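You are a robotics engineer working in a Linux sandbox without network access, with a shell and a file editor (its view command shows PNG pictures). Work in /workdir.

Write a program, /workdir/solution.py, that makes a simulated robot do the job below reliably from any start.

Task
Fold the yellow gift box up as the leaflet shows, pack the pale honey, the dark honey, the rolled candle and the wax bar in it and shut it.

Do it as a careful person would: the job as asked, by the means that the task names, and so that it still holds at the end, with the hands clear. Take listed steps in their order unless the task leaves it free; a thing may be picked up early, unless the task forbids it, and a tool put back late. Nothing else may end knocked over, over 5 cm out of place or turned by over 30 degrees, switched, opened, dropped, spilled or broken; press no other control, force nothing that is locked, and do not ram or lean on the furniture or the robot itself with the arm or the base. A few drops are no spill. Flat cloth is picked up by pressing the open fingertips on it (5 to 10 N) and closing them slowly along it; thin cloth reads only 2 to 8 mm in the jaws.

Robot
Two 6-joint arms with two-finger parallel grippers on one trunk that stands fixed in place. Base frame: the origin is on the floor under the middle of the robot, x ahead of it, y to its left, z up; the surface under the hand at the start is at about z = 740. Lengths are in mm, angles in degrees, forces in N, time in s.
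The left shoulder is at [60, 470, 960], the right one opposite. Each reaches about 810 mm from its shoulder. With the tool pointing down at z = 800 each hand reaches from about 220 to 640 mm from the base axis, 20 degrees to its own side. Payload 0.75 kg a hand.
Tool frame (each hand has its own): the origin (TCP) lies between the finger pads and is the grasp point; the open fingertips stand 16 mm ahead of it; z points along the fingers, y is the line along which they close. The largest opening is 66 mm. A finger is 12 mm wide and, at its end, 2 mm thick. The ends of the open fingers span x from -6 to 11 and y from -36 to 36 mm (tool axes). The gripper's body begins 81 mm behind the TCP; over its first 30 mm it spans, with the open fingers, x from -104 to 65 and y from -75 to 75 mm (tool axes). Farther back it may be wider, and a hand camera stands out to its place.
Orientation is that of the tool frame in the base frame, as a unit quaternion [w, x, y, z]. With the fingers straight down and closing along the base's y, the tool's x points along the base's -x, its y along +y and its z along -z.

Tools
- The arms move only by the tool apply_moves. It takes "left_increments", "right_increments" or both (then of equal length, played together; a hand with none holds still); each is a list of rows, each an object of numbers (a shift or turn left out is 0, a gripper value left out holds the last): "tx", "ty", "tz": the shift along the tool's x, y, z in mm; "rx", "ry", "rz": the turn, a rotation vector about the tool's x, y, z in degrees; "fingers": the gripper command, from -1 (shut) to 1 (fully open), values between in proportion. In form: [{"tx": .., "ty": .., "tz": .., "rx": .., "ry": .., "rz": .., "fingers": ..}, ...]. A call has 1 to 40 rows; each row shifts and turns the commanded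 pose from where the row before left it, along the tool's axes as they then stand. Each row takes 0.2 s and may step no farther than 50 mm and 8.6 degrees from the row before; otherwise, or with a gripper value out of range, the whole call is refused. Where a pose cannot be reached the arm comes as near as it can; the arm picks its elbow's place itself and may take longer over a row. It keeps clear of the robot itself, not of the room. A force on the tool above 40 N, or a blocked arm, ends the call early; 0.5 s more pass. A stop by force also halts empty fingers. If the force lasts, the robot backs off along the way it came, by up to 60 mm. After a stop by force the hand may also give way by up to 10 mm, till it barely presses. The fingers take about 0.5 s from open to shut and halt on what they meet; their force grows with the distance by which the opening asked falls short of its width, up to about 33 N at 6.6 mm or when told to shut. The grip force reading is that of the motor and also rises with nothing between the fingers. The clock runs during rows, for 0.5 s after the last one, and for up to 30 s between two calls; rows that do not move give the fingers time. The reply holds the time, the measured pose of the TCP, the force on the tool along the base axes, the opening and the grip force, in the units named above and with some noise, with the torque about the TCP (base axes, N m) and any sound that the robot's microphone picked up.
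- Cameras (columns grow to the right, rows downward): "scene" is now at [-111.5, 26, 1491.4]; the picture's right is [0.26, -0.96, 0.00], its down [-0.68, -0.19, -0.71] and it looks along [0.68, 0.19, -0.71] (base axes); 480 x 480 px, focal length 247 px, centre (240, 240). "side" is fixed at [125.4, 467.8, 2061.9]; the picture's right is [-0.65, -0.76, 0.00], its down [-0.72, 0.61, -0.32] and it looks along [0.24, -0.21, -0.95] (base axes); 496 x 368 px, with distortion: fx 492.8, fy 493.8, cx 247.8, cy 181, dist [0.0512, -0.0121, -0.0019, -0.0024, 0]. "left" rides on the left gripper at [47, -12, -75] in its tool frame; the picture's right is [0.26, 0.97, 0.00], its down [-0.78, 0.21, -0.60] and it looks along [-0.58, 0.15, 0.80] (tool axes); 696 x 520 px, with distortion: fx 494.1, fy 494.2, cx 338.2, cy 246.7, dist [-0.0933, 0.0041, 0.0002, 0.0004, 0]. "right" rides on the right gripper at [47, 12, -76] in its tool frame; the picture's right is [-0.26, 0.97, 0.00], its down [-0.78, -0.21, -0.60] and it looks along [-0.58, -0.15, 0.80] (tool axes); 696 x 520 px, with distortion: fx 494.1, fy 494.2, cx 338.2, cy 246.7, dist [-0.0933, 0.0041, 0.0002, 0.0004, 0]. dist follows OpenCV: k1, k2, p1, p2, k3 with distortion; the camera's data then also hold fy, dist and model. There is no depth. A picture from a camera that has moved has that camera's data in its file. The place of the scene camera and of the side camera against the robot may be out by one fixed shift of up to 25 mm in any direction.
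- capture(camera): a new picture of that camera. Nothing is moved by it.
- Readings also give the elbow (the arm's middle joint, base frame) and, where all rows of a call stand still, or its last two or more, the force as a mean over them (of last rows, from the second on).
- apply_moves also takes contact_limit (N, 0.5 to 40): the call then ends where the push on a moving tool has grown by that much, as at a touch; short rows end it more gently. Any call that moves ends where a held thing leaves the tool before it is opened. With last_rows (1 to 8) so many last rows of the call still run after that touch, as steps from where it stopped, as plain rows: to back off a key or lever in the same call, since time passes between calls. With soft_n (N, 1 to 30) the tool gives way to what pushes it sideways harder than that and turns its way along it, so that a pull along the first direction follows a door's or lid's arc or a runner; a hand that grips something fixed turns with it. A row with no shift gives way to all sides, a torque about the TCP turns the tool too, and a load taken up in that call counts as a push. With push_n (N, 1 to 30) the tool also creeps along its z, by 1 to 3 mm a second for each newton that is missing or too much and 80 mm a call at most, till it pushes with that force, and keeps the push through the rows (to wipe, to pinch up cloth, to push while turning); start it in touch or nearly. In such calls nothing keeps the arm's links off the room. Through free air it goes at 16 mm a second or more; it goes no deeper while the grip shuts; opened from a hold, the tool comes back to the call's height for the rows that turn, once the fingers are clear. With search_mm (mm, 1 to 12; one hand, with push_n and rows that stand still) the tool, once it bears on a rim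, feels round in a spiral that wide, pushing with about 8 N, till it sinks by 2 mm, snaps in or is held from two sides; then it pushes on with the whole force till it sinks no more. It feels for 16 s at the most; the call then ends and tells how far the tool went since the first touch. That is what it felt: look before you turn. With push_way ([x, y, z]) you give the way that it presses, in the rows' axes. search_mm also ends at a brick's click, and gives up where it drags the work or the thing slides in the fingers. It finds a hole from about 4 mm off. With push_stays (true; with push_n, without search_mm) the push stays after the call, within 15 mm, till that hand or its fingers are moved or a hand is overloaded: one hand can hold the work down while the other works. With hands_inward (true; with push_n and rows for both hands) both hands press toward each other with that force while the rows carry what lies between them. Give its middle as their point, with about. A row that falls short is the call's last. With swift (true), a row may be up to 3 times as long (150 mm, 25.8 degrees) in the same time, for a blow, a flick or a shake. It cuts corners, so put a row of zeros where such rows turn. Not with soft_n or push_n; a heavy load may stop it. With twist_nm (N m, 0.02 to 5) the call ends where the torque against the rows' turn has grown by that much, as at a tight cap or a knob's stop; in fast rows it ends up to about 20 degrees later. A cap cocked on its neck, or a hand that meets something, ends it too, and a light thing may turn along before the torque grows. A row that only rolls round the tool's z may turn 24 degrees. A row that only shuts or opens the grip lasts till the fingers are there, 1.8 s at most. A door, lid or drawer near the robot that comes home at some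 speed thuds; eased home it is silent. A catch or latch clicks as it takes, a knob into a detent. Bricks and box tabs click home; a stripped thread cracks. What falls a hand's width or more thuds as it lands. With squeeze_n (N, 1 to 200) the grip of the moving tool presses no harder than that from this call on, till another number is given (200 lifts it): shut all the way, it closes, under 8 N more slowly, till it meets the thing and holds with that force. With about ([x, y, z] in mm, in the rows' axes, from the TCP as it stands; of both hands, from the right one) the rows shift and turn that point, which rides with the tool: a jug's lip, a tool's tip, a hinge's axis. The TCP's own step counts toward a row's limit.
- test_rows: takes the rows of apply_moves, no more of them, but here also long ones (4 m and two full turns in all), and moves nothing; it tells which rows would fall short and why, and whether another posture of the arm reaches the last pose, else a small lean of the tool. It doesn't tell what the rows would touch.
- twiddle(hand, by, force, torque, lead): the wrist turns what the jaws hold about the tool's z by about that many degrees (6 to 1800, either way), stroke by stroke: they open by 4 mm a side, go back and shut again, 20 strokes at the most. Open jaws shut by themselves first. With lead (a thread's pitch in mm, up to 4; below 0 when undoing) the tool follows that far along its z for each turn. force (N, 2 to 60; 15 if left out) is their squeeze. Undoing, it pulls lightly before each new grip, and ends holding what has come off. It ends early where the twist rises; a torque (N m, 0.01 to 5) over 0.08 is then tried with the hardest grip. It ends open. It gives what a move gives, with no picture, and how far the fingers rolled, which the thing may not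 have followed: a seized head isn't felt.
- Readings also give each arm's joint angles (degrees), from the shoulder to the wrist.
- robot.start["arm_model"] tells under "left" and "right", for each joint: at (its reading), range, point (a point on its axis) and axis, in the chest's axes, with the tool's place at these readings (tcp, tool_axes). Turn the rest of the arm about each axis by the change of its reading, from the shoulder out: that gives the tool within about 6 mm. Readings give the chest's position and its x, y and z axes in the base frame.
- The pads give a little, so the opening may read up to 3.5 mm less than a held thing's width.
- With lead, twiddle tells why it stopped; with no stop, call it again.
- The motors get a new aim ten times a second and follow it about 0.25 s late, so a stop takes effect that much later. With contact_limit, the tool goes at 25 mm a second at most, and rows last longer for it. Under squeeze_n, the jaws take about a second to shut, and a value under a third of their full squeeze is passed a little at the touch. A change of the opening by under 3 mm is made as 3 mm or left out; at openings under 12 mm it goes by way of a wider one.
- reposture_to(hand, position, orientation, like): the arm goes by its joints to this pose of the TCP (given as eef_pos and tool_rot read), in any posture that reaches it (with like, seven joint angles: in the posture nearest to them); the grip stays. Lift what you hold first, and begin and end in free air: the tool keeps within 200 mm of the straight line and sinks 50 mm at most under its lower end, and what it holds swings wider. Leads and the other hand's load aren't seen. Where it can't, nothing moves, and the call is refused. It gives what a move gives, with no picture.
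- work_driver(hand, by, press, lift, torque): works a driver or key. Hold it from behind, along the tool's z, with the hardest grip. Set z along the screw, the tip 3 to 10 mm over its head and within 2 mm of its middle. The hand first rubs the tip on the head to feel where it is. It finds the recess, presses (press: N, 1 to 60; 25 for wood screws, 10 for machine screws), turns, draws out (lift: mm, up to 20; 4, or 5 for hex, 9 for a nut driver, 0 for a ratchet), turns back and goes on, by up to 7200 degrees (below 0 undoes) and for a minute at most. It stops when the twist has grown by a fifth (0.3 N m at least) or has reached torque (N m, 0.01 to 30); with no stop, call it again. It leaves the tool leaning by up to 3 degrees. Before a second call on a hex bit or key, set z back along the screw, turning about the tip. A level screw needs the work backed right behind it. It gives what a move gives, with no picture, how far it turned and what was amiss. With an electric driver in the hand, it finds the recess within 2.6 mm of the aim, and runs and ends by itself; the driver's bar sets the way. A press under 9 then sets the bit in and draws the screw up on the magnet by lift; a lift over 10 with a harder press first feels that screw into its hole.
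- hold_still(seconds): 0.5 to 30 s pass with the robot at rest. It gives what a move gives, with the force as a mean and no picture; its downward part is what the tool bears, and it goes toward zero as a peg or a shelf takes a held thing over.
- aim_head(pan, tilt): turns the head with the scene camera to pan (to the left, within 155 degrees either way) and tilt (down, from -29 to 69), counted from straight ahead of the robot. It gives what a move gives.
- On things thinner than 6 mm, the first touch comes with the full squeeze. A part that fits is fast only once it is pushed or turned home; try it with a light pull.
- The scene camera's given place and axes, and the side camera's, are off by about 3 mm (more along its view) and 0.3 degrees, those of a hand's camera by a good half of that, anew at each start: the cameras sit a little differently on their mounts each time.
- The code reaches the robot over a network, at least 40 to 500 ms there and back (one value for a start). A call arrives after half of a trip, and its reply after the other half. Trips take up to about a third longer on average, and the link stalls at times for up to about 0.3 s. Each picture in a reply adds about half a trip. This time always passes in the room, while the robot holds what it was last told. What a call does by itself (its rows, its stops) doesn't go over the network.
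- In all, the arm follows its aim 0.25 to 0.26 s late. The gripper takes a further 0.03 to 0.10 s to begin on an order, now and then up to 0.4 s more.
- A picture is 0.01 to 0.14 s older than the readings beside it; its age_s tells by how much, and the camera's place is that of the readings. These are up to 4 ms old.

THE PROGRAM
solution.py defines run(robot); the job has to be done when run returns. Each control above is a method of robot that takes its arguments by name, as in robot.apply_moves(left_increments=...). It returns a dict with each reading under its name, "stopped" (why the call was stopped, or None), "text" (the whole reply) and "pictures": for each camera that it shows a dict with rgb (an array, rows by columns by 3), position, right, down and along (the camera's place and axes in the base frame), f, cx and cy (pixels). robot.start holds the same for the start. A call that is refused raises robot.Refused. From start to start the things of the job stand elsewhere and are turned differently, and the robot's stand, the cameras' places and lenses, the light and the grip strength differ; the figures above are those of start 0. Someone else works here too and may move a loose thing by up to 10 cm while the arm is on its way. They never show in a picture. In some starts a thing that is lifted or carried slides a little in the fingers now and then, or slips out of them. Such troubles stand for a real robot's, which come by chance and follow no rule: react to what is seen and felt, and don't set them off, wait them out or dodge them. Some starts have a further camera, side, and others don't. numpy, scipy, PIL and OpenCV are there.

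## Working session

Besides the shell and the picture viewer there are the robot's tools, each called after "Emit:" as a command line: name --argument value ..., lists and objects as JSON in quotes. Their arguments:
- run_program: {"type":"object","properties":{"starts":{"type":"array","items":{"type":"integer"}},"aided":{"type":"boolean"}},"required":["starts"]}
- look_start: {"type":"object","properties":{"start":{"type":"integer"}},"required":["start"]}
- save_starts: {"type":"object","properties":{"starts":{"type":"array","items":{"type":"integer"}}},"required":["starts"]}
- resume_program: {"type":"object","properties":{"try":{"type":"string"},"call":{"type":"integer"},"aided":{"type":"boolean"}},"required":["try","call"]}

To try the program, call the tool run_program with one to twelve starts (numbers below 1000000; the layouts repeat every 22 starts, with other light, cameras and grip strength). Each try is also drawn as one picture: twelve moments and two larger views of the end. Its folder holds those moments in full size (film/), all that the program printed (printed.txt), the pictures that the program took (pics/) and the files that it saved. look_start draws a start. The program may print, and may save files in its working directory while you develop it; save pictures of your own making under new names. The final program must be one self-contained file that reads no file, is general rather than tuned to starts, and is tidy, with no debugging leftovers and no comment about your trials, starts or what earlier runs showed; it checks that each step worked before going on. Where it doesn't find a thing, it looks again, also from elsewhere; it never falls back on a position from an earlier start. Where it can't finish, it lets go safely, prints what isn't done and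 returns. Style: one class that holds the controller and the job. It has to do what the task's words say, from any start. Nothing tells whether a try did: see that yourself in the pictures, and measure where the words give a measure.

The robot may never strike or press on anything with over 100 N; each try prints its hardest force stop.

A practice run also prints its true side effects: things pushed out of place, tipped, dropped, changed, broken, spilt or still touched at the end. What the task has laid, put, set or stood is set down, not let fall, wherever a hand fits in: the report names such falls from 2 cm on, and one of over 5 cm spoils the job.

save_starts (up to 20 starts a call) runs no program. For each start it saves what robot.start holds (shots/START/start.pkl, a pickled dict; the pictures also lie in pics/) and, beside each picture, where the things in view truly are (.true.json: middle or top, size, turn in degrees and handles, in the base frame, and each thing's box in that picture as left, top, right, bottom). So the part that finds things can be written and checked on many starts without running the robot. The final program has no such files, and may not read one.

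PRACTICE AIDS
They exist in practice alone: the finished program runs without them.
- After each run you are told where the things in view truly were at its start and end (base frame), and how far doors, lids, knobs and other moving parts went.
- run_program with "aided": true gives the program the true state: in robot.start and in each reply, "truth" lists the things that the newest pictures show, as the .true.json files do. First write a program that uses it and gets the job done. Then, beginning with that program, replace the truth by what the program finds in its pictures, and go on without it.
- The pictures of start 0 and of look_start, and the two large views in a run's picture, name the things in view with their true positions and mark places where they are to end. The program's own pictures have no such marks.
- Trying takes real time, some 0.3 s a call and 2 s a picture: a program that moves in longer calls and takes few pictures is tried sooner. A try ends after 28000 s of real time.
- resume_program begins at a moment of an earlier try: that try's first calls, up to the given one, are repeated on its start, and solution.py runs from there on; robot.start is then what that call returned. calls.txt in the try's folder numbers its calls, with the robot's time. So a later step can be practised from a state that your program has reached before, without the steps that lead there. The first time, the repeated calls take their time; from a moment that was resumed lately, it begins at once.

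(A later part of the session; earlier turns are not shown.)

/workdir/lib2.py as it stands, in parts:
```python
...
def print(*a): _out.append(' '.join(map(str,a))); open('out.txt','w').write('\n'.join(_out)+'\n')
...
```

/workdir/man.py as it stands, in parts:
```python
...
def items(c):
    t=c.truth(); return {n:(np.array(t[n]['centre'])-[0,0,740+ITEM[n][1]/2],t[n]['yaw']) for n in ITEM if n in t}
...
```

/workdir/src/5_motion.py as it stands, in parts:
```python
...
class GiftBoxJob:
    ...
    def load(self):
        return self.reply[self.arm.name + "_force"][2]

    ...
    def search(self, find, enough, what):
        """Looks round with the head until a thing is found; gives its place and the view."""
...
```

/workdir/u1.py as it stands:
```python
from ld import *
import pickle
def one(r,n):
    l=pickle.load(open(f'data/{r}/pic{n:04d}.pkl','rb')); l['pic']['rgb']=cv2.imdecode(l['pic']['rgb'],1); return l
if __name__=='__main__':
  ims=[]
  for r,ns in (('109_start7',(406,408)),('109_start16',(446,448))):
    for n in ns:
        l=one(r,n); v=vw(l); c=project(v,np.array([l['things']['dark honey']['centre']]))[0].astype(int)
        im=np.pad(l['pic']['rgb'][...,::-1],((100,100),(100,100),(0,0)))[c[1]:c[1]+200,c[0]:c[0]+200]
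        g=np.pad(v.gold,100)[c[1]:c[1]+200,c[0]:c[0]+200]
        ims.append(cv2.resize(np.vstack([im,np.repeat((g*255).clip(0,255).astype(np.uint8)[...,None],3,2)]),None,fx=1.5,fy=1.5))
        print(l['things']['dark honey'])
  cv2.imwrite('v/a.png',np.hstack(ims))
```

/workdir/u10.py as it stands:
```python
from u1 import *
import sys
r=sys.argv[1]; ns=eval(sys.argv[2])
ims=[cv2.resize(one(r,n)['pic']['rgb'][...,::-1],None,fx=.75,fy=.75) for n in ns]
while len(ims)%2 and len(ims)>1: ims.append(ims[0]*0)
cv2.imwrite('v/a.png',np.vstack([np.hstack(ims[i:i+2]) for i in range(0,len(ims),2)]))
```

```bash
cd /workdir && ls data | tail -5; ./lg 127 140 38 145
```

```text
125_start129
127_start128
127_start133
127_start140
rooms.pkl
#38 step1 steer[] t=76
LOOK 1 [296.2 207.5 -13.6] d [2.2 -0.9 0.2]
PLACE back wall [296.2 207.5 -13.6] -> [296.2 207.5 -13.6] [27.1 27.1]
#40 step2 raise_wall[1] t=79
42 settle [85 114 7] e [-0.4 0.2 -1.9] F [4 -1 -4] w 66.0 box[-2 0 1]-0/0 
43 settle [85 114 7] e [0.4 0.2 0.7] F [5 -2 -5] w 66.0 box[-2 0 1]-0/0 
44 pry_ear [85 114 2] e [-0.3 -1.2 1. ] F [-2 2 9] w 65.7 box[-2 0 2]-0/0 
45 press [85 114 2] e [0. -1. 0.8] F [1 1 21] w 65.7 box[-2 0 2]-0/0 
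46 press [85 114 2] e [0. -1. 0.] F [0 0 21] w 65.7 box[-2 0 2]-0/0 
47 pry_ear [85 112 1] e [-0.1 -0.7 0.3] F [-1 3 20] w 61.1 box[-2 0 2]-0/0 
48 pry_ear [85 100 24] e [-0.4 -0.8 0. ] F [-1 7 24] w 55.1 box[-2 -1 2]1/0 lbe=57
49 pry_ear [86 100 25] e [0. 0. 0.] F [-2 2 -1] w 47.5 box[-1 -4 2]1/0 lbe=26
50 pry_ear [85 100 25] e [0.7 -0.3 0.4] F [5 -3 -2] w 47.5 box[-1 -4 2]1/0 
51 pry_ear [85 110 32] e [-1.4 -0.6 -1.4] F [7 -4 -4] w 66.0 box[-1 -4 2]0/0 
52 pry_ear [85 115 60] e [0.3 -1.5 -2.6] F [8 -2 -3] w 66.0 box[-1 -4 2]0/0 
LOOK 1 [295.6 203.1 -13.2] d [1.6 -1. -0.1] lbe=26/26
PLACE front wall [295.6 203.1 -13.2] -> [385. 210. -20.] [-67.3 30. ]
58 approach [98 111 24] e [0.2 -0.2 0.5] F [11 1 -5] w 55.8 box[-2 1 2]0/0 
59 swing_wall [98 111 25] e [1.6 -2. 2.6] F [6 0 -2] w 2.0 box[-1 -5 2]0/0 lbe=46
60 grip [98 111 25] e [1.6 -2.1 2.7] F [6 1 -3] w 2.0 box[-1 -5 2]0/0 
61 swing_wall [119 140 26] e [-64.9 -19. 16.9] F [5 1 -1] w 2.0 box[-2 -5 2]-0/0 lbe=-3 bw=96
62 swing_wall [119 140 26] e [10.5 3.2 12.4] F [8 1 2] w 4.3 box[76 27 3]-10/1 lbe=-24 bw=146
63 swing_wall [119 140 26] e [7.1 2.8 11. ] F [6 1 11] w 5.6 box[72 27 3]-10/1 lbe=-27
64 wait [20 116 26] e [6.7 3.7 10.8] F [6 2 11] w 5.6 box[-14 -2 4]-3/1 bw=148
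65 swing_wall [55 122 43] e [3.5 0.1 3.7] F [-5 -2 7] w 2.0 box[-9 -5 41]-7/15 lbe=5 lwt=9 low=2 liw=4 bw=95
66 grip [55 122 43] e [1. 0.5 -1.1] F [-6 -2 2] w 30.0 box[-9 1 3]-6/1 lwt=0 liw=0 bw=86
67 swing_wall [54 169 80] e [1.3 1.4 1.3] F [-1 -1 -5] w 30.0 box[-9 3 3]-6/1 bw=83
LOOK 1 [382.8 219.9 -26. ] d [2.8 0.1 0.1] bw=77/77 lbe=4/3
PLACE front wall [382.8 219.9 -26. ] -> [382.8 219.9 -26. ] [28.4 28.4]
71 approach [60 121 41] e [2.4 -0.1 1. ] F [10 5 -5] w 55.8 box[-2 7 3]-0/1 
72 settle [60 121 41] e [0. -0.8 0.6] F [10 4 -5] w 55.8 box[-2 8 3]-0/1 
73 swing_wall [60 121 42] e [1.6 1.7 3.9] F [1 0 0] w 3.0 box[-2 9 4]0/0 lbe=11
74 grip [60 121 42] e [1.5 2.7 4.4] F [-1 4 0] w 2.6 box[-2 10 3]-0/0 
75 swing_wall [20 116 26] e [6.3 5.5 4.7] F [13 4 -6] w 4.6 box[-2 19 5]-0/2 lbe=-34 bw=149
76 swing_wall [20 116 26] e [4. 4.8 4.2] F [9 4 -6] w 5.3 box[-2 21 5]-0/2 lbe=-40
77 wait [20 116 26] e [2.6 9.8 5. ] F [1 5 0] w 5.0 box[-1 29 3]-1/1 lbe=-42 llw=2
78 swing_wall [55 122 43] e [2.3 3.1 -0.3] F [-5 0 4] w 3.0 box[0 36 2]-1/0 lbe=1 llw=0 bw=93
79 grip [55 122 43] e [2.1 0.5 -0.7] F [1 1 2] w 30.0 box[0 37 3]-1/1 lbe=-9
80 swing_wall [54 169 80] e [-0.6 0.1 -0.8] F [-1 -2 -4] w 30.0 box[0 38 3]-1/1 bw=89
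LOOK 1 [403.5 259.1 -26.5] d [1.2 -0.6 0.2] bw=80/81 lbe=-5/-9
PLACE front wall [403.5 259.1 -26.5] -> [395. 260. -22.] [22.1 30. ]
84 approach [59 122 41] e [0.5 -1.3 -1.1] F [9 6 -5] w 56.1 box[-1 8 3]-0/1 
85 settle [59 122 41] e [0.1 -1.4 -2.8] F [-8 -5 3] w 56.1 box[-1 9 3]-0/1 
86 settle [59 122 41] e [0.3 0.8 -1.7] F [9 5 -4] w 56.1 box[-1 10 3]-0/1 
87 swing_wall [59 122 42] e [1.9 0.3 3. ] F [6 1 -4] w 3.0 box[-1 11 4]-0/0 lbe=8 bw=81
88 grip [59 122 42] e [2.2 1. 3.8] F [4 0 -5] w 3.0 box[-1 12 4]-0/0 
89 swing_wall [3 114 26] e [11.3 6.5 7.6] F [14 7 -3] w 4.0 box[-5 21 2]1/0 lbe=-35 bw=149
90 swing_wall [3 114 26] e [7.5 7.6 6.7] F [12 6 -4] w 4.6 box[-7 22 3]1/1 lbe=-41 llw=7 bw=150
91 wait [20 116 26] e [5. 10.3 5.5] F [5 7 0] w 4.6 box[2 32 2]-3/0 llw=11
92 swing_wall [55 122 43] e [4.2 3.1 0.8] F [-3 1 4] w 3.0 box[0 37 2]-2/0 lbe=3 llw=3 bw=94
93 grip [55 122 43] e [1.7 1.1 -1. ] F [-3 -3 3] w 30.0 box[-1 38 3]-2/1 lbe=-8
94 swing_wall [54 169 80] e [-1. -0.2 -0.1] F [-1 -2 -5] w 30.0 box[0 40 3]-2/1 bw=89
LOOK 1 [415.2 302.8 -24. ] d [2.8 0.5 0.4] bw=82/82 lbe=-8/-8
#96 step3 raise_wall[-1] t=260
98 settle [-85 114 7] e [-0.6 -1.2 -2. ] F [4 2 -5] w 66.0 box[-2 3 3]-0/1 
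99 settle [-85 114 7] e [-0.6 -0.5 -0.4] F [1 -1 -5] w 66.0 box[-2 4 3]-1/1 
100 pry_ear [-85 114 2] e [0.1 1.4 -0. ] F [-1 2 8] w 66.0 box[-2 5 2]-1/0 
101 press [-85 114 2] e [-0.8 3.3 -0.1] F [-4 4 25] w 66.0 box[-1 7 2]-1/0 
102 press [-85 114 2] e [-0.4 4.9 0.4] F [3 1 2] w 66.0 box[-1 9 2]-1/1 
103 pry_ear [-85 112 1] e [-0.6 10.2 0.9] F [1 8 4] w 62.4 box[-1 10 2]-1/0 
104 STOP row 6 (left hand): the force on the tool passed its limit at 40 N (the readings are from [-87 111 7] e [0. 0. 0.] F [-5 -3 4] w 55.8 box[-1 1
FAIL raise_wall (-1,) row 6 (left hand): the force on the tool passed its limit at 40 N (the readings
105 grip [-87 111 7] e [0. 0.3 0.6] F [-2 -1 4] w 65.7 box[-1 13 2]-1/0 
106 let_go [-87 108 47] e [-0.5 1.7 -0. ] F [-1 0 -5] w 65.7 box[-1 14 3]-1/1 
LOOK 1 [425.5 321.7 -24.5] d [2.6 0.1 0.3] lfe=3/1
114 settle [-85 114 7] e [-0.1 -0.4 -0.6] F [2 2 -2] w 65.7 box[-2 4 3]-0/1 
115 pry_ear [-85 114 2] e [1.6 0.7 2.4] F [-6 -5 16] w 65.3 box[-2 5 3]-0/1 
116 press [-85 114 2] e [2. 1.7 2.3] F [0 0 20] w 65.7 box[-2 6 3]-1/1 
117 press [-85 114 2] e [1.1 1. -0.2] F [1 1 21] w 65.7 box[-2 7 3]-1/1 
118 STOP row 6 (left hand): the force on the tool passed its limit at 40 N (the readings are from [-84 112 2] e [0. 0. 0.] F [1 0 -1] w 47.9 box[-1 10
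FAIL raise_wall (-1,) row 6 (left hand): the force on the tool passed its limit at 40 N (the readings
119 grip [-84 112 2] e [0.6 -0.3 0.3] F [1 0 0] w 65.7 box[-1 11 3]-1/1 
120 let_go [-84 113 42] e [-0.8 0.9 -0.9] F [-1 -1 -5] w 65.7 box[-1 12 3]-1/1 
LOOK 1 [435.3 338.8 -25. ] d [2.4 -0.1 0. ] lfe=2/1
128 settle [-85 114 7] e [-1. -0.3 -0.6] F [-6 -3 2] w 65.7 box[-2 4 3]-0/1 
129 pry_ear [-85 114 2] e [1. 0.7 0.2] F [-8 -1 12] w 65.7 box[-2 5 3]0/1 
130 press [-85 114 2] e [0.7 1.1 0.1] F [3 3 5] w 65.7 box[-2 6 3]-0/1 
131 press [-85 114 2] e [0.3 1.2 -0.1] F [0 3 20] w 65.7 box[-2 8 3]-0/1 
132 pry_ear [-85 112 1] e [0.1 0.5 0.1] F [-3 -2 21] w 45.9 box[-1 10 3]-0/1 
133 STOP row 4 (left hand): the force on the tool passed its limit at 40 N (the readings are from [-86 108 1] e [0. 0. 0.] F [-3 -2 8] w 46.2 box[0 11
FAIL raise_wall (-1,) row 4 (left hand): the force on the tool passed its limit at 40 N (the readings
HALT row 4 (left hand): the force on the tool passed its limit at 40 N (the readings are from after the stop) one
```

```bash
cd /workdir && python3 u10.py 127_start140 "[56,69,82,96,112,126]"
```

```text
(no output)
```

View /workdir/v/a.png

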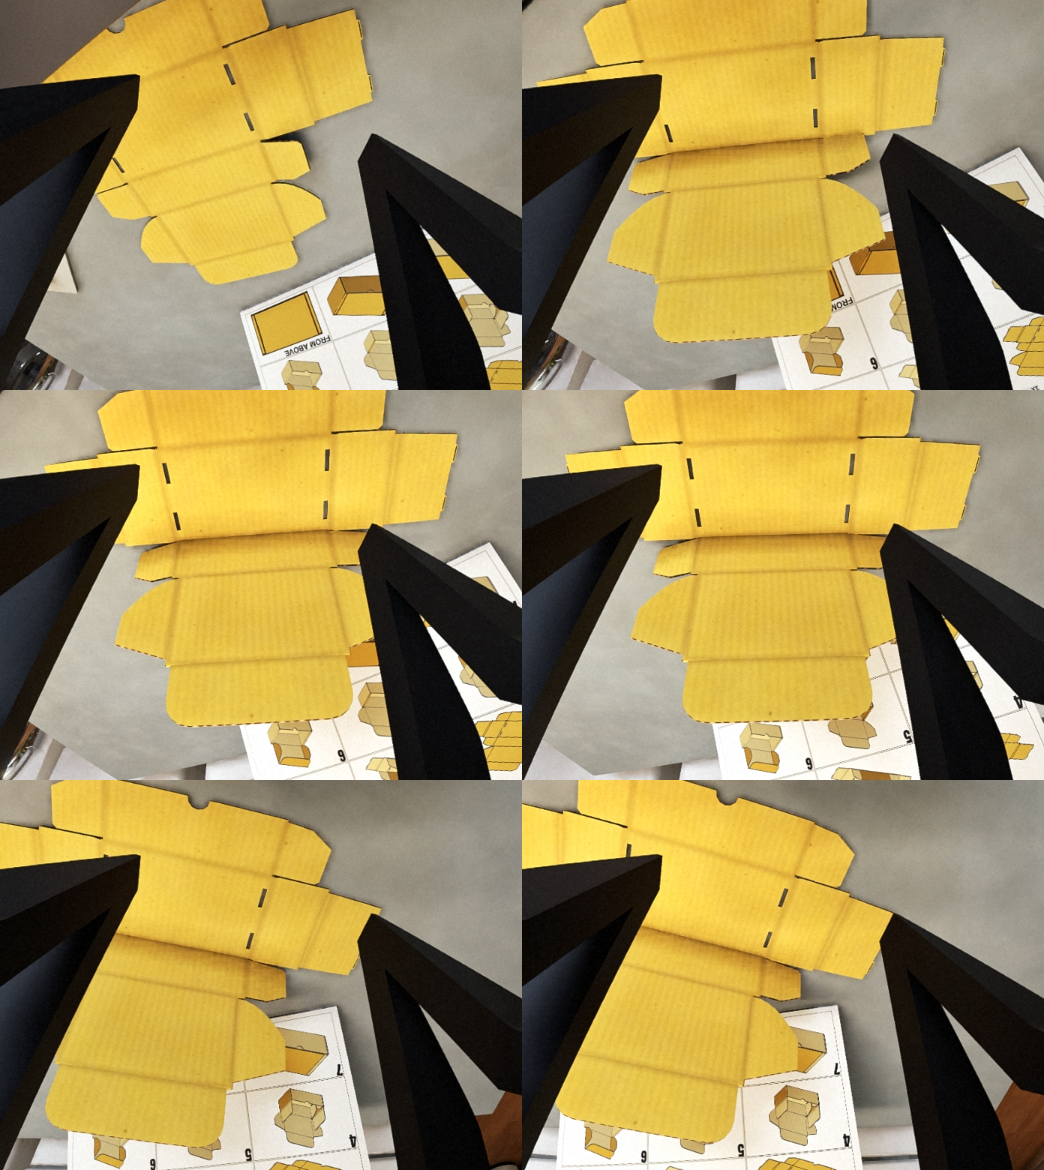

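```bash
cd /workdir && cat u1.py; python3 - <<'E'
import pickle
s=pickle.load(open('runs/127_start140/states.pkl','rb'))
print(type(s),len(s))
k=list(s)[:3] if isinstance(s,dict) else None
print(k)
x=s[list(s)[0]] if isinstance(s,dict) else s[0]
print(type(x), x if len(str(x))<1500 else str(x)[:1500])
E
```

```text
from ld import *
import pickle
def one(r,n):
    l=pickle.load(open(f'data/{r}/pic{n:04d}.pkl','rb')); l['pic']['rgb']=cv2.imdecode(l['pic']['rgb'],1); return l
if __name__=='__main__':
  ims=[]
  for r,ns in (('109_start7',(406,408)),('109_start16',(446,448))):
    for n in ns:
        l=one(r,n); v=vw(l); c=project(v,np.array([l['things']['dark honey']['centre']]))[0].astype(int)
        im=np.pad(l['pic']['rgb'][...,::-1],((100,100),(100,100),(0,0)))[c[1]:c[1]+200,c[0]:c[0]+200]
        g=np.pad(v.gold,100)[c[1]:c[1]+200,c[0]:c[0]+200]
        ims.append(cv2.resize(np.vstack([im,np.repeat((g*255).clip(0,255).astype(np.uint8)[...,None],3,2)]),None,fx=1.5,fy=1.5))
        print(l['things']['dark honey'])
  cv2.imwrite('v/a.png',np.hstack(ims))
<class 'dict'> 7
[0, 38, 40]
<class 'bytes'> b"\x80\x04\x951\n\x00\x00\x00\x00\x00\x00}\x94(\x8c\x04done\x94K\x00\x8c\x02tr\x94]\x94\x8c\x01T\x94}\x94\x8c\x06things\x94}\x94\x8c\x04left\x94\x8c\x05types\x94\x8c\x0fSimpleNamespace\x94\x93\x94)R\x94}\x94(\x8c\x04name\x94h\x08\x8c\x04sign\x94J\xff\xff\xff\xff\x8c\x06limits\x94\x8c\x16numpy._core.multiarray\x94\x8c\x0c_reconstruct\x94\x93\x94\x8c\x05numpy\x94\x8c\x07ndarray\x94\x93\x94K\x00\x85\x94C\x01b\x94\x87\x94R\x94(K\x01K\x06K\x02\x86\x94h\x14\x8c\x05dtype\x94\x93\x94\x8c\x02f8\x94\x89\x88\x87\x94R\x94(K\x03\x8c\x01<\x94NNNJ\xff\xff\xff\xffJ\xff\xff\xff\xffK\x00t\x94b\x89C`\x00\x00\x00\x00\x00\xe0e\xc0\x00\x00\x00\x00\x00\xe0e@\x00\x00\x00\x00\x00\x00Z\xc0\x00\x00\x00\x00\x00\x80Q@\x00\x00\x00\x00\x00\x00\x00@\x00\x00\x00\x00\x00@f@\x00\x00\x00\x00\x00\xe0e\xc0\x00\x00\x00\x00\x00\xe0e@\x00\x00\x00\x00\x00@Z\xc0\x00\x00\x00\x00\x00\x80_@\x00\x00\x00\x00\x00\xe0e\xc0\x00\x00\x00\x00\x00\xe0e@\x94t\x94b\x8c\x08shoulder\x94h\x13h\x16K\x00\x85\x94h\x18\x87\x94R\x94(K\x01K\x03\x85\x94h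 \x89C\x18\xcd\xcc\xcc\xcc\xcc\x0cN@\x9a\x99\x99\x99\x99a}@33333\xff\x8d@\x94t\x94b\x8c\x06errors\x94h\x13h\x16K\x00\x85\x94h\x18\x87\x94R\x94(K\x01K\x0f\x85\x94h \x89Cx\x00\x00\x00\x00\x00\x00\x00\x00\x00\x00\x00\x00\x00\x00\x00\x00\x00\x00\x00\x00\x00\x00\x00\x00\x00\x00\x00\x00\x00\x00\x00\x00\x00\x00\x00\x00\x00\x00\x00\x00\x00\x00\x00\x00\x00\x00\x00\x00\x00\x00\x00\x00\x00\x00\x00\x00\x00\x00\x00\x00\x00\x00\x00\x00\x00\x00\x00\x00\x00\x00\x00\x00\x00\x00\x00\x00\x00\x00\x00\x00\x00\x00
```

```bash
cd /workdir && python3 - <<'E'
import pickle
for n in (56,69,82,96,112,126):
    d=pickle.load(open(f'runs/127_start140/pic{n:04d}.pkl','rb'))
    if n==56: print(d.keys())
    t=d.get('truth')
    if t is None: continue
    print(n)
    it = t.items() if isinstance(t,dict) else [(x['name'],x) for x in t]
    for name,x in it:
        if 'gift' in name and n in (56,69,126):
            print('  ',name[16:],{k:v for k,v in x.items() if k not in('name','box','boxes','handles')})
E
```

```text
dict_keys(['n', 'cam', 'pic', 'q', 'T', 'things', 'seen', 'state', 'changes', 'locked', 'arm', 'room', 'stack'])
```

```bash
cd /workdir && python3 - <<'E'
import pickle
for n in (56,69,82,126):
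    d=pickle.load(open(f'runs/127_start140/pic{n:04d}.pkl','rb'))
    print(n)
    for name,x in d['things'].items():
        if 'gift' in name:
            print('  ',name[16:],str({k:v for k,v in x.items() if k not in('name','box','boxes','handles')})[:170])
E
```

```text
56
    {'centre': [294.0, 204.0, 742.0], 'size': [186.0, 113.0, 3.0], 'yaw': -103.0, 'tilt': 0, 'foot_top_z': [740.0, 743.0]}
   inside {'top': [298.0, 203.0, 743.0], 'size': [142.0, 86.0], 'yaw': -103.0}
   ngs board {'centre': [324.0, -162.0, 744.0], 'size': [160.0, 200.0, 8.0], 'yaw': 141.0, 'tilt': 0, 'foot_top_z': [740.0, 748.0]}
   right back ear {'centre': [351.0, 76.0, 741.0], 'moves': 'turns', 'axis': [-0.97, 0.24, 0.0], 'pivot': [359.0, 100.0, 741.0], 'now': 0.0, 'shut_open': [90.0, 0.0]}
   right outer wall {'centre': [264.0, 87.0, 741.0], 'moves': 'turns', 'axis': [-0.97, 0.24, 0.0], 'pivot': [272.0, 118.0, 741.0], 'now': -0.0, 'shut_open': [90.0, 0.0]}
   back wall {'centre': [380.0, 184.0, 742.0], 'moves': 'turns', 'axis': [-0.23, -0.97, 0.0], 'pivot': [349.0, 191.0, 742.0], 'now': -0.0, 'shut_open': [90.0, 0.0]}
   right wall top {'centre': [256.0, 53.0, 741.0], 'moves': 'turns', 'axis': [-0.97, 0.24, 0.0], 'pivot': [257.0, 56.0, 741.0], 'now': 0.0, 'shut_open': [90.0, 0.0]}
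   right lid wing {'centre': [439.0, 65.0, 741.0], 'moves': 'turns', 'axis': [-0.97, 0.24, 0.0], 'pivot': [442.0, 88.0, 741.0], 'now': 0.0, 'shut_open': [90.0, 0.0]}
   right inner wall {'centre': [248.0, 20.0, 741.0], 'moves': 'turns', 'axis': [-0.97, 0.24, 0.0], 'pivot': [255.0, 50.0, 741.0], 'now': 0.0, 'shut_open': [90.0, 0.0]}
   lid {'centre': [464.0, 164.0, 742.0], 'moves': 'turns', 'axis': [-0.23, -0.97, 0.0], 'pivot': [410.0, 177.0, 741.0], 'now': 0.0, 'shut_open': [90.0, 0.0]}
   right front ear {'centre': [183.0, 111.0, 742.0], 'moves': 'turns', 'axis': [-0.97, 0.23, 0.0], 'pivot': [187.0, 136.0, 742.0], 'now': 0.0, 'shut_open': [90.0, 0.0]}
   front wall {'centre': [208.0, 224.0, 742.0], 'moves': 'turns', 'axis': [0.23, 0.97, 0.0], 'pivot': [239.0, 217.0, 742.0], 'now': 0.0, 'shut_open': [90.0, 0.0]}
   left back ear {'centre': [404.0, 294.0, 753.0], 'moves': 'turns', 'axis': [0.97, -0.23, 0.0], 'pivot': [400.0, 271.0, 742.0], 'now': 26.5, 'shut_open': [90.0, 0.0]}
   left inner wall {'centre': [338.0, 393.0, 742.0], 'moves': 'turns', 'axis': [0.97, -0.23, 0.0], 'pivot': [331.0, 363.0, 742.0], 'now': -0.0, 'shut_open': [90.0, 0.0]}
   left wall top {'centre': [330.0, 359.0, 742.0], 'moves': 'turns', 'axis': [0.97, -0.23, 0.0], 'pivot': [329.0, 356.0, 742.0], 'now': -0.0, 'shut_open': [90.0, 0.0]}
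   left outer wall {'centre': [322.0, 326.0, 742.0], 'moves': 'turns', 'axis': [0.97, -0.23, 0.0], 'pivot': [315.0, 295.0, 742.0], 'now': 0.0, 'shut_open': [90.0, 0.0]}
   left front ear {'centre': [235.0, 335.0, 742.0], 'moves': 'turns', 'axis': [0.97, -0.23, 0.0], 'pivot': [228.0, 311.0, 742.0], 'now': 0.0, 'shut_open': [90.0, 0.0]}
   left lid wing {'centre': [488.0, 267.0, 742.0], 'moves': 'turns', 'axis': [0.97, -0.23, 0.0], 'pivot': [481.0, 245.0, 742.0], 'now': 0.1, 'shut_open': [90.0, 0.0]}
   tuck flap {'centre': [544.0, 146.0, 742.0], 'moves': 'turns', 'axis': [-0.23, -0.97, 0.0], 'pivot': [517.0, 152.0, 742.0], 'now': -0.0, 'shut_open': [90.0, 0.0]}
69
    {'centre': [380.0, 220.0, 743.0], 'size': [186.0, 113.0, 3.0], 'yaw': -116.0, 'tilt': 1, 'foot_top_z': [740.0, 745.0]}
   inside {'top': [384.0, 218.0, 744.0], 'size': [142.0, 86.0], 'yaw': -116.0}
   ngs board {'centre': [324.0, -162.0, 744.0], 'size': [160.0, 200.0, 8.0], 'yaw': 141.0, 'tilt': 0, 'foot_top_z': [740.0, 748.0]}
   right back ear {'centre': [351.0, 76.0, 741.0], 'moves': 'turns', 'axis': [-0.97, 0.24, 0.0], 'pivot': [359.0, 100.0, 741.0], 'now': 0.0, 'shut_open': [90.0, 0.0]}
   right outer wall {'centre': [264.0, 87.0, 741.0], 'moves': 'turns', 'axis': [-0.97, 0.24, 0.0], 'pivot': [272.0, 118.0, 741.0], 'now': -0.0, 'shut_open': [90.0, 0.0]}
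   back wall {'centre': [437.0, 192.0, 774.0], 'moves': 'turns', 'axis': [-0.44, -0.9, 0.01], 'pivot': [431.0, 195.0, 743.0], 'now': 76.8, 'shut_open': [90.0, 0.0]}
   right wall top {'centre': [256.0, 53.0, 741.0], 'moves': 'turns', 'axis': [-0.97, 0.24, 0.0], 'pivot': [257.0, 56.0, 741.0], 'now': 0.0, 'shut_open': [90.0, 0.0]}
   right lid wing {'centre': [409.0, 90.0, 859.0], 'moves': 'turns', 'axis': [-0.21, 0.09, -0.97], 'pivot': [419.0, 111.0, 857.0], 'now': 0.3, 'shut_open': [90.0, 0.0]}
   right inner wall {'centre': [248.0, 20.0, 741.0], 'moves': 'turns', 'axis': [-0.97, 0.24, 0.0], 'pivot': [255.0, 50.0, 741.0], 'now': 0.0, 'shut_open': [90.0, 0.0]}
   lid {'centre': [455.0, 184.0, 858.0], 'moves': 'turns', 'axis': [-0.44, -0.9, 0.01], 'pivot': [444.0, 189.0, 804.0], 'now': 0.2, 'shut_open': [90.0, 0.0]}
   right front ear {'centre': [183.0, 111.0, 742.0], 'moves': 'turns', 'axis': [-0.97, 0.23, 0.0], 'pivot': [187.0, 136.0, 742.0], 'now': 0.0, 'shut_open': [90.0, 0.0]}
   front wall {'centre': [301.0, 259.0, 743.0], 'moves': 'turns', 'axis': [0.44, 0.9, -0.01], 'pivot': [329.0, 245.0, 743.0], 'now': -0.0, 'shut_open': [90.0, 0.0]}
   left back ear {'centre': [487.0, 296.0, 771.0], 'moves': 'turns', 'axis': [0.21, -0.09, 0.97], 'pivot': [477.0, 272.0, 773.0], 'now': 3.3, 'shut_open': [90.0, 0.0]}
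   left inner wall {'centre': [463.0, 390.0, 742.0], 'moves': 'turns', 'axis': [0.9, -0.44, 0.0], 'pivot': [450.0, 362.0, 742.0], 'now': 0.2, 'shut_open': [90.0, 0.0]}
   left wall top {'centre': [451.0, 363.0, 742.0], 'moves': 'turns', 'axis': [0.9, -0.44, 0.0], 'pivot': [449.0, 360.0, 742.0], 'now': -0.1, 'shut_open': [90.0, 0.0]}
   left outer wall {'centre': [435.0, 332.0, 742.0], 'moves': 'turns', 'axis': [0.9, -0.44, 0.0], 'pivot': [421.0, 303.0, 742.0], 'now': 0.7, 'shut_open': [90.0, 0.0]}
   left front ear {'centre': [353.0, 361.0, 742.0], 'moves': 'turns', 'axis': [0.9, -0.44, 0.0], 'pivot': [340.0, 340.0, 742.0], 'now': 1.0, 'shut_open': [90.0, 0.0]}
   left lid wing {'centre': [502.0, 278.0, 857.0], 'moves': 'turns', 'axis': [0.21, -0.09, 0.97], 'pivot': [491.0, 258.0, 855.0], 'now': 0.5, 'shut_open': [90.0, 0.0]}
   tuck flap {'centre': [472.0, 177.0, 938.0], 'moves': 'turns', 'axis': [-0.44, -0.9, 0.01], 'pivot': [467.0, 179.0, 911.0], 'now': -0.0, 'shut_open': [90.0, 0.0]}
   et {'centre': [723.0, 282.0, 873.0], 'size': [420.0, 193.0, 265.0], 'yaw': -87.0, 'tilt': 0, 'foot_top_z': [740.0, 1005.0]}
82
    {'centre': [402.0, 260.0, 743.0], 'size': [186.0, 113.0, 3.0], 'yaw': -117.0, 'tilt': 1, 'foot_top_z': [740.0, 745.0]}
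   inside {'top': [406.0, 258.0, 744.0], 'size': [142.0, 86.0], 'yaw': -117.0}
   ngs board {'centre': [324.0, -162.0, 744.0], 'size': [160.0, 200.0, 8.0], 'yaw': 141.0, 'tilt': 0, 'foot_top_z': [740.0, 748.0]}
   right back ear {'centre': [351.0, 76.0, 741.0], 'moves': 'turns', 'axis': [-0.97, 0.24, 0.0], 'pivot': [359.0, 100.0, 741.0], 'now': 0.0, 'shut_open': [90.0, 0.0]}
   right outer wall {'centre': [264.0, 87.0, 741.0], 'moves': 'turns', 'axis': [-0.97, 0.24, 0.0], 'pivot': [272.0, 118.0, 741.0], 'now': -0.0, 'shut_open': [90.0, 0.0]}
   back wall {'centre': [457.0, 232.0, 774.0], 'moves': 'turns', 'axis': [-0.45, -0.89, 0.01], 'pivot': [453.0, 234.0, 743.0], 'now': 80.6, 'shut_open': [90.0, 0.0]}
   right wall top {'centre': [256.0, 53.0, 741.0], 'moves': 'turns', 'axis': [-0.97, 0.24, 0.0], 'pivot': [257.0, 56.0, 741.0], 'now': 0.0, 'shut_open': [90.0, 0.0]}
   right lid wing {'centre': [423.0, 133.0, 861.0], 'moves': 'turns', 'axis': [-0.15, 0.06, -0.99], 'pivot': [433.0, 154.0, 858.0], 'now': 0.1, 'shut_open': [90.0, 0.0]}
   right inner wall {'centre': [248.0, 20.0, 741.0], 'moves': 'turns', 'axis': [-0.97, 0.24, 0.0], 'pivot': [255.0, 50.0, 741.0], 'now': 0.0, 'shut_open': [90.0, 0.0]}
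   lid {'centre': [470.0, 227.0, 859.0], 'moves': 'turns', 'axis': [-0.45, -0.89, 0.01], 'pivot': [462.0, 230.0, 805.0], 'now': 0.3, 'shut_open': [90.0, 0.0]}
   right front ear {'centre': [273.0, 196.0, 744.0], 'moves': 'turns', 'axis': [-0.89, 0.45, 0.0], 'pivot': [282.0, 220.0, 744.0], 'now': 0.0, 'shut_open': [90.0, 0.0]}
   front wall {'centre': [324.0, 299.0, 743.0], 'moves': 'turns', 'axis': [0.45, 0.89, -0.01], 'pivot': [352.0, 285.0, 743.0], 'now': -0.0, 'shut_open': [90.0, 0.0]}
   left back ear {'centre': [512.0, 333.0, 770.0], 'moves': 'turns', 'axis': [0.15, -0.06, 0.99], 'pivot': [498.0, 312.0, 773.0], 'now': -8.9, 'shut_open': [90.0, 0.0]}
   left inner wall {'centre': [487.0, 428.0, 741.0], 'moves': 'turns', 'axis': [0.89, -0.45, 0.0], 'pivot': [473.0, 400.0, 741.0], 'now': 0.1, 'shut_open': [90.0, 0.0]}
   left wall top {'centre': [471.0, 397.0, 741.0], 'moves': 'turns', 'axis': [0.89, -0.45, 0.0], 'pivot': [470.0, 394.0, 741.0], 'now': -0.0, 'shut_open': [90.0, 0.0]}
   left outer wall {'centre': [459.0, 371.0, 742.0], 'moves': 'turns', 'axis': [0.89, -0.45, 0.0], 'pivot': [444.0, 343.0, 742.0], 'now': 0.7, 'shut_open': [90.0, 0.0]}
   left front ear {'centre': [377.0, 401.0, 742.0], 'moves': 'turns', 'axis': [0.89, -0.45, 0.0], 'pivot': [364.0, 380.0, 742.0], 'now': 0.9, 'shut_open': [90.0, 0.0]}
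   left lid wing {'centre': [517.0, 321.0, 858.0], 'moves': 'turns', 'axis': [0.15, -0.06, 0.99], 'pivot': [507.0, 300.0, 856.0], 'now': 1.4, 'shut_open': [90.0, 0.0]}
   tuck flap {'centre': [482.0, 222.0, 941.0], 'moves': 'turns', 'axis': [-0.45, -0.89, 0.01], 'pivot': [478.0, 224.0, 913.0], 'now': -0.0, 'shut_open': [90.0, 0.0]}
   et {'centre': [723.0, 282.0, 873.0], 'size': [420.0, 193.0, 265.0], 'yaw': -87.0, 'tilt': 0, 'foot_top_z': [740.0, 1005.0]}
126
    {'centre': [433.0, 339.0, 743.0], 'size': [186.0, 113.0, 3.0], 'yaw': -115.0, 'tilt': 1, 'foot_top_z': [740.0, 745.0]}
   inside {'top': [436.0, 337.0, 744.0], 'size': [142.0, 86.0], 'yaw': -115.0}
   ngs board {'centre': [324.0, -162.0, 744.0], 'size': [160.0, 200.0, 8.0], 'yaw': 141.0, 'tilt': 0, 'foot_top_z': [740.0, 748.0]}
   right back ear {'centre': [351.0, 76.0, 741.0], 'moves': 'turns', 'axis': [-0.97, 0.24, 0.0], 'pivot': [359.0, 100.0, 741.0], 'now': 0.0, 'shut_open': [90.0, 0.0]}
   right outer wall {'centre': [264.0, 87.0, 741.0], 'moves': 'turns', 'axis': [-0.97, 0.24, 0.0], 'pivot': [272.0, 118.0, 741.0], 'now': -0.0, 'shut_open': [90.0, 0.0]}
   back wall {'centre': [490.0, 312.0, 774.0], 'moves': 'turns', 'axis': [-0.43, -0.9, 0.01], 'pivot': [484.0, 315.0, 743.0], 'now': 78.1, 'shut_open': [90.0, 0.0]}
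   right wall top {'centre': [256.0, 53.0, 741.0], 'moves': 'turns', 'axis': [-0.97, 0.24, 0.0], 'pivot': [257.0, 56.0, 741.0], 'now': 0.0, 'shut_open': [90.0, 0.0]}
   right lid wing {'centre': [461.0, 211.0, 860.0], 'moves': 'turns', 'axis': [-0.19, 0.07, -0.98], 'pivot': [471.0, 232.0, 858.0], 'now': 0.2, 'shut_open': [90.0, 0.0]}
   right inner wall {'centre': [248.0, 20.0, 741.0], 'moves': 'turns', 'axis': [-0.97, 0.24, 0.0], 'pivot': [255.0, 50.0, 741.0], 'now': 0.0, 'shut_open': [90.0, 0.0]}
   lid {'centre': [506.0, 306.0, 858.0], 'moves': 'turns', 'axis': [-0.43, -0.9, 0.01], 'pivot': [496.0, 310.0, 804.0], 'now': 0.3, 'shut_open': [90.0, 0.0]}
   right front ear {'centre': [305.0, 272.0, 744.0], 'moves': 'turns', 'axis': [-0.9, 0.43, 0.0], 'pivot': [314.0, 295.0, 744.0], 'now': 0.0, 'shut_open': [90.0, 0.0]}
   front wall {'centre': [353.0, 376.0, 743.0], 'moves': 'turns', 'axis': [0.43, 0.9, -0.01], 'pivot': [382.0, 363.0, 743.0], 'now': -0.0, 'shut_open': [90.0, 0.0]}
   left back ear {'centre': [542.0, 415.0, 770.0], 'moves': 'turns', 'axis': [0.19, -0.08, 0.98], 'pivot': [528.0, 394.0, 773.0], 'now': -8.5, 'shut_open': [90.0, 0.0]}
   left inner wall {'centre': [515.0, 513.0, 742.0], 'moves': 'turns', 'axis': [0.9, -0.43, 0.0], 'pivot': [501.0, 485.0, 742.0], 'now': 0.1, 'shut_open': [90.0, 0.0]}
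   left wall top {'centre': [500.0, 482.0, 742.0], 'moves': 'turns', 'axis': [0.9, -0.43, 0.0], 'pivot': [498.0, 479.0, 742.0], 'now': -0.0, 'shut_open': [90.0, 0.0]}
   left outer wall {'centre': [486.0, 452.0, 742.0], 'moves': 'turns', 'axis': [0.9, -0.43, 0.0], 'pivot': [472.0, 423.0, 742.0], 'now': 0.7, 'shut_open': [90.0, 0.0]}
   left front ear {'centre': [403.0, 480.0, 742.0], 'moves': 'turns', 'axis': [0.9, -0.43, 0.0], 'pivot': [391.0, 458.0, 742.0], 'now': 0.7, 'shut_open': [90.0, 0.0]}
   left lid wing {'centre': [550.0, 401.0, 857.0], 'moves': 'turns', 'axis': [0.19, -0.07, 0.98], 'pivot': [541.0, 380.0, 855.0], 'now': 3.6, 'shut_open': [90.0, 0.0]}
   tuck flap {'centre': [522.0, 300.0, 939.0], 'moves': 'turns', 'axis': [-0.43, -0.9, 0.01], 'pivot': [516.0, 302.0, 912.0], 'now': -0.0, 'shut_open': [90.0, 0.0]}
   et {'centre': [723.0, 282.0, 873.0], 'size': [420.0, 193.0, 265.0], 'yaw': -87.0, 'tilt': 0, 'foot_top_z': [740.0, 1005.0]}
```

```bash
cd /workdir && for f in data/12[0-7]_start*/out.txt data/11[2-7]_start*/out.txt; do grep -B1 -E "^[0-9]+ grip " $f | grep swing_wall | grep -E "\[ *-?55 +122" | sed 's/  */ /g; s/\[ /[/g' | sed -E "s|^|${f:5:13} |; s/swing_wall //" | cut -c1-150; done | awk '{print}' | python3 -c "
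import sys,re
rows=[]
for l in sys.stdin:
    m=re.search(r'box\[(-?\d+) (-?\d+) (-?\d+)\](-?\d+)/(\d+)',l)
    if m: rows.append((int(m[3]),l.strip()))
print(len(rows)); 
import collections
print(sorted(collections.Counter(r[0] for r in rows).items()))
for r in sorted(rows)[-12:]: print(r[1])
"
```

```text
56
[(2, 2), (17, 1), (20, 1), (24, 3), (25, 1), (26, 1), (27, 4), (28, 1), (29, 6), (30, 3), (31, 1), (32, 4), (33, 1), (35, 4), (36, 2), (37, 3), (38, 2), (39, 3), (40, 1), (41, 4), (42, 1), (43, 2), (44, 2), (47, 1), (49, 2)]
117_start72/o 80 [55 122 43] e [1.4 -0.2 1.7] F [-6 -3 5] w 1.9 box[-11 -16 41]-7/15 lbe=4 lwt=8 liw=5 bw=94
120_start120/ 71 [55 122 43] e [3.5 0.2 3.4] F [-5 0 8] w 1.8 box[-1 -12 41]-6/15 lbe=4 lwt=9 liw=4 bw=94
124_start136/ 67 [55 122 43] e [3.4 -2.2 3.6] F [-5 -2 6] w 1.9 box[-10 -5 41]-5/16 lbe=4 lwt=9 liw=4 bw=94
127_start140/ 65 [55 122 43] e [3.5 0.1 3.7] F [-5 -2 7] w 2.0 box[-9 -5 41]-7/15 lbe=5 lwt=9 low=2 liw=4 bw=95
124_start127/ 72 [55 122 43] e [2.9 -0.1 2.8] F [-5 -3 6] w 2.0 box[-14 -5 42]-6/16 lbe=4 lwt=10 low=2 liw=4 bw=94
120_start117/ 73 [55 122 43] e [2.9 1.6 3.5] F [-6 -1 7] w 2.1 box[-16 -6 43]-6/16 lbe=4 lwt=10 low=2 liw=4 bw=95
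127_start133/ 76 [55 122 43] e [3.4 -2.4 3.1] F [-5 0 6] w 2.0 box[4 -5 43]-5/16 lbe=4 low=2 lwt=10 liw=4 bw=94
124_start128/ 67 [55 122 43] e [2. -0.9 2.8] F [-6 0 6] w 2.1 box[3 1 44]-4/16 lbe=4 low=2 lwt=9 liw=5 bw=94
127_start128/ 66 [55 122 43] e [1.7 -2.2 1.8] F [-5 0 5] w 2.1 box[1 1 44]-6/16 lbe=5 lwt=9 low=2 liw=5 bw=94
117_start20/o 70 [55 122 43] e [4.5 -0.3 5. ] F [-5 -3 8] w 2.0 box[-12 -12 47]-6/18 lbe=3 low=2 lwt=11 liw=4 bw=95 lfe=1
120_start119/ 75 [55 122 43] e [0.6 -0.8 0. ] F [-6 0 4] w 1.7 box[0 -6 49]-5/18 lbe=4 lwt=9 liw=7 bw=92
124_start131/ 73 [55 122 43] e [2.5 0.5 5.2] F [-5 -2 7] w 2.2 box[-1 -13 49]-7/18 lbe=3 low=2 lwt=11 liw=5 bw=95
```

```bash
cd /workdir && grep -n -A22 "^def wall_pose" src/2_grips.py; grep -n -A60 "    def go" src/5_motion.py
```

```text
38:def wall_pose(end, wall, ear):
39-    """Holds the left ear of a wall."""
40-    pose = hand_pose((98 * end, 122, CARD / 2), (-cos(52) * end, -sin(52), 0), end * Z)
41-    return folded((EAR[end], 1), {WALL[end]: wall, (EAR[end], 1): ear}) @ pose
42-
43-
44-def wall_path(end, start, stop):
45-    """Swings a wall by its ear, which is bent so that the hand stays above the table."""
46-    keys = np.array([(0, 48, 0), (20, 42, 0), (40, 33, 0), (60, 22, 0), (80, 8, -1),
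47-                     (100, -5, -2), (120, -15, -2), (168, -36, -2)])
48-    walls = np.linspace(start, stop, int(abs(stop - start) / 20) + 2)
49-    ears, drops = (np.interp(walls, keys[:, 0], keys[:, column]) for column in (1, 2))
50-    return [shift(z=drop) @ wall_pose(end, wall, ear) for wall, ear, drop in zip(walls, ears, drops)]
51-
52-
53-def ear_pose(end, side, outward, away, roll, width):
54-    """One fingertip pins the flat side wall while the other sweeps the ear in; the hand leans outward and away."""
55-    gap, beyond = (44, 38.5) if end > 0 else (42, 41)
56-    up = unit((-end * sin(away) / cos(away), side * sin(outward) / cos(outward), 1))
57-    jaws = np.array([end * cos(roll), -side * sin(roll), 0])
58-    jaws = unit(jaws - Z * (jaws @ up) / up[2])
59-    pose = hand_pose((end * (56.5 - gap), side * (90 + beyond), CARD) + jaws * width / 2, -up, side * jaws)
60-    return shift(z=5.2 * abs(pose[2, 0]) + 2 * max(jaws[2], 0)) @ pose
150:    def go(self, poses, width=None, step=25, angle=5.5, **options):
151-        self.play(self.postures(poses, step, angle), width, **options)
152-
153-    def settle(self):
154-        """Takes out what friction has left between the hand and its aim, in free air."""
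155-        arm = self.arm
156-        for _ in range(2):
157-            if norm((self.reached() - self.aimed())[:3, 3]) > 1.2:
158-                miss = arm.q - self.read_joints(arm)
159-                arm.bias = arm.bias + .8 * miss * (miss * arm.heading > 0)
160-                self.play([arm.q])
161-        arm.bias = arm.bias / 2
162-
163-    def press(self, force):
164-        self.arm.heading[1:3] = np.clip(-force * .0573 * self.levers(self.arm.q)[1:3, 2], -1, 1)
165-        self.play([self.arm.q] * 2, push=-force * Z)
166-
167-    def feel_card(self, force):
168-        """Presses on flat card. What the fingertips then seem to be off in height is an error that the camera has missed."""
169-        arm, aim = self.arm, self.aimed()
170-        self.press(force)
171-        miss = np.clip((self.reached() - aim)[2, 3], -6, 6)
172-        arm.errors[8:12] -= miss * np.r_[1, arm.mount[2, :3]]
173-        arm.q = posture_for(arm, self.box @ aim, arm.q)
174-        self.press(force)
175-
176-    def bear_down(self, least):
177-        """Presses harder and harder until the readings show this force."""
178-        for force in range(least + 2, least + 27, 6):
179-            self.press(force)
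180-            if self.load > least:
181-                break
182-
183-    def grip(self, width, squeeze=200):
184-        self.arm.fingers = float(np.clip(width / 33 - 1, -1, 1))
185-        self.call("apply_moves", **{self.arm.name + "_increments": [{"fingers": self.arm.fingers}]}, squeeze_n=squeeze)
186-
187-    def pinch(self):
188-        self.grip(0)
189-        if not 1 < self.width < 5:
190-            raise RuntimeError(f"the fingers hold {self.width} mm instead of the card")
191-
192-    def wait(self, seconds):
193-        self.call("hold_still", seconds=seconds)
194-
195-    def reposture(self, q):
196-        """Goes by the joints; this alone can bend the wrist the other way, and it brings the command back in step."""
197-        arm = self.arm
198-        target = q - SAG * weight_torques(arm, q)
199-        tcp = chain(arm, target)[0]
200-        self.call("reposture_to", hand=arm.name, position=tcp[:3, 3].tolist(), like=np.insert(target, 2, 0).tolist(),
201-                  orientation=np.roll(Rotation.from_matrix(tcp[:3, :3]).as_quat(), 1).tolist())
202-        arm.q, arm.command, arm.in_step, arm.bias, arm.heading = q, tcp, True, np.zeros(6), np.zeros(6)
203-
204-    def safe_height(self, poses):
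205-        """How high the hand has to be at these poses of the base frame."""
206-        near_box = norm(apply(np.array(poses), HAND_CORNERS)[..., :2] - self.place[:2]).min() < 215
207-        return self.headroom if near_box else 90
208-
209-    def column(self, q, height):
210-        """Postures up from q until all of the hand is above a height, as straight as the arm's reach and joints allow."""
```

```bash
cd /workdir && for f in data/12[0-7]_start*/out.txt data/11[2-7]_start*/out.txt; do grep -B1 -E "^[0-9]+ grip " $f | grep swing_wall | grep -E "\[ *-?5[0-9] +122 +43" | sed 's/  */ /g; s/\[ /[/g' | sed -E "s|^|${f:5:13} |; s/swing_wall //" | cut -c1-150; done | python3 -c "
import sys,re,collections
rows=collections.defaultdict(list)
for l in sys.stdin:
    m=re.search(r'\[(-?)5\d 122.*box\[(-?\d+) (-?\d+) (-?\d+)\](-?\d+)/(\d+)',l)
    if m: rows[m[1]].append((int(m[6]),int(m[4]),int(m[5])))
for k,v in rows.items(): print(repr(k),sorted(v))
"; grep -n -A12 "^def hand_pose" src/2_grips.py; grep -n -A6 "^def turn" src/1_geometry.py; cat full.txt; cat mk; cat keep; cat sm
```

```text
'' [(0, 2, -2), (0, 2, -1), (10, 27, -5), (11, 29, -6), (11, 29, -4), (12, 32, -6), (12, 32, -4), (13, 35, -6), (13, 35, -6), (13, 36, -7), (14, 36, -6), (14, 37, -6), (14, 37, -6), (14, 37, -5), (14, 38, -5), (14, 38, -5), (15, 39, -8), (15, 39, -8), (15, 39, -8), (15, 40, -8), (15, 41, -7), (15, 41, -7), (15, 41, -6), (16, 41, -5), (16, 42, -6), (16, 43, -6), (16, 43, -5), (16, 44, -6), (16, 44, -4), (18, 47, -6), (18, 49, -7), (18, 49, -5)]
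'-' [(6, 17, 8), (8, 20, 5), (9, 24, 6), (9, 24, 6), (9, 24, 6), (9, 25, 5), (10, 26, 6), (10, 27, 6), (10, 27, 6), (10, 27, 7), (11, 28, 6), (11, 29, 5), (11, 29, 6), (11, 29, 6), (11, 29, 7), (11, 30, 5), (11, 30, 6), (11, 30, 6), (12, 31, 6), (12, 32, 6), (12, 32, 7), (12, 33, 7), (12, 35, 5), (13, 35, 5)]
62:def turn(axis, angle, pivot=(0, 0, 0)):
63-    axes = cv2.Rodrigues(unit(axis) * np.radians(angle))[0]
64-    return frame(axes, pivot - axes @ pivot)
65-
66-
67-def spin(index, angles):
68-    """Rotation matrices about one coordinate axis, for any array of angles."""
ATTEMPTS=3
def job(robot): Dev(robot).work()
cd /workdir; cat src/[0-9]*.py src/truth.py src/dev.py - > solution.py; python3 -m pyflakes solution.py 2>/dev/null | grep -i undefined; python3 -c "import runpy; runpy.run_path('solution.py')"
for d in /workdir/runs/$1_*; do t=/workdir/data/$(basename $d); mkdir -p $t; cp -n $d/*.pkl $d/out.txt $t/; done
#!/bin/bash
# summary of runs: ./sm NNN [pattern]
for d in /workdir/runs/$1_*; do echo "== $(basename $d): $(grep '^#' $d/out.txt | tail -1)"; grep -E "${2:-FAIL|HALT}" $d/out.txt | sed 's/  */ /g' | cut -c1-${3:-150}; done
```

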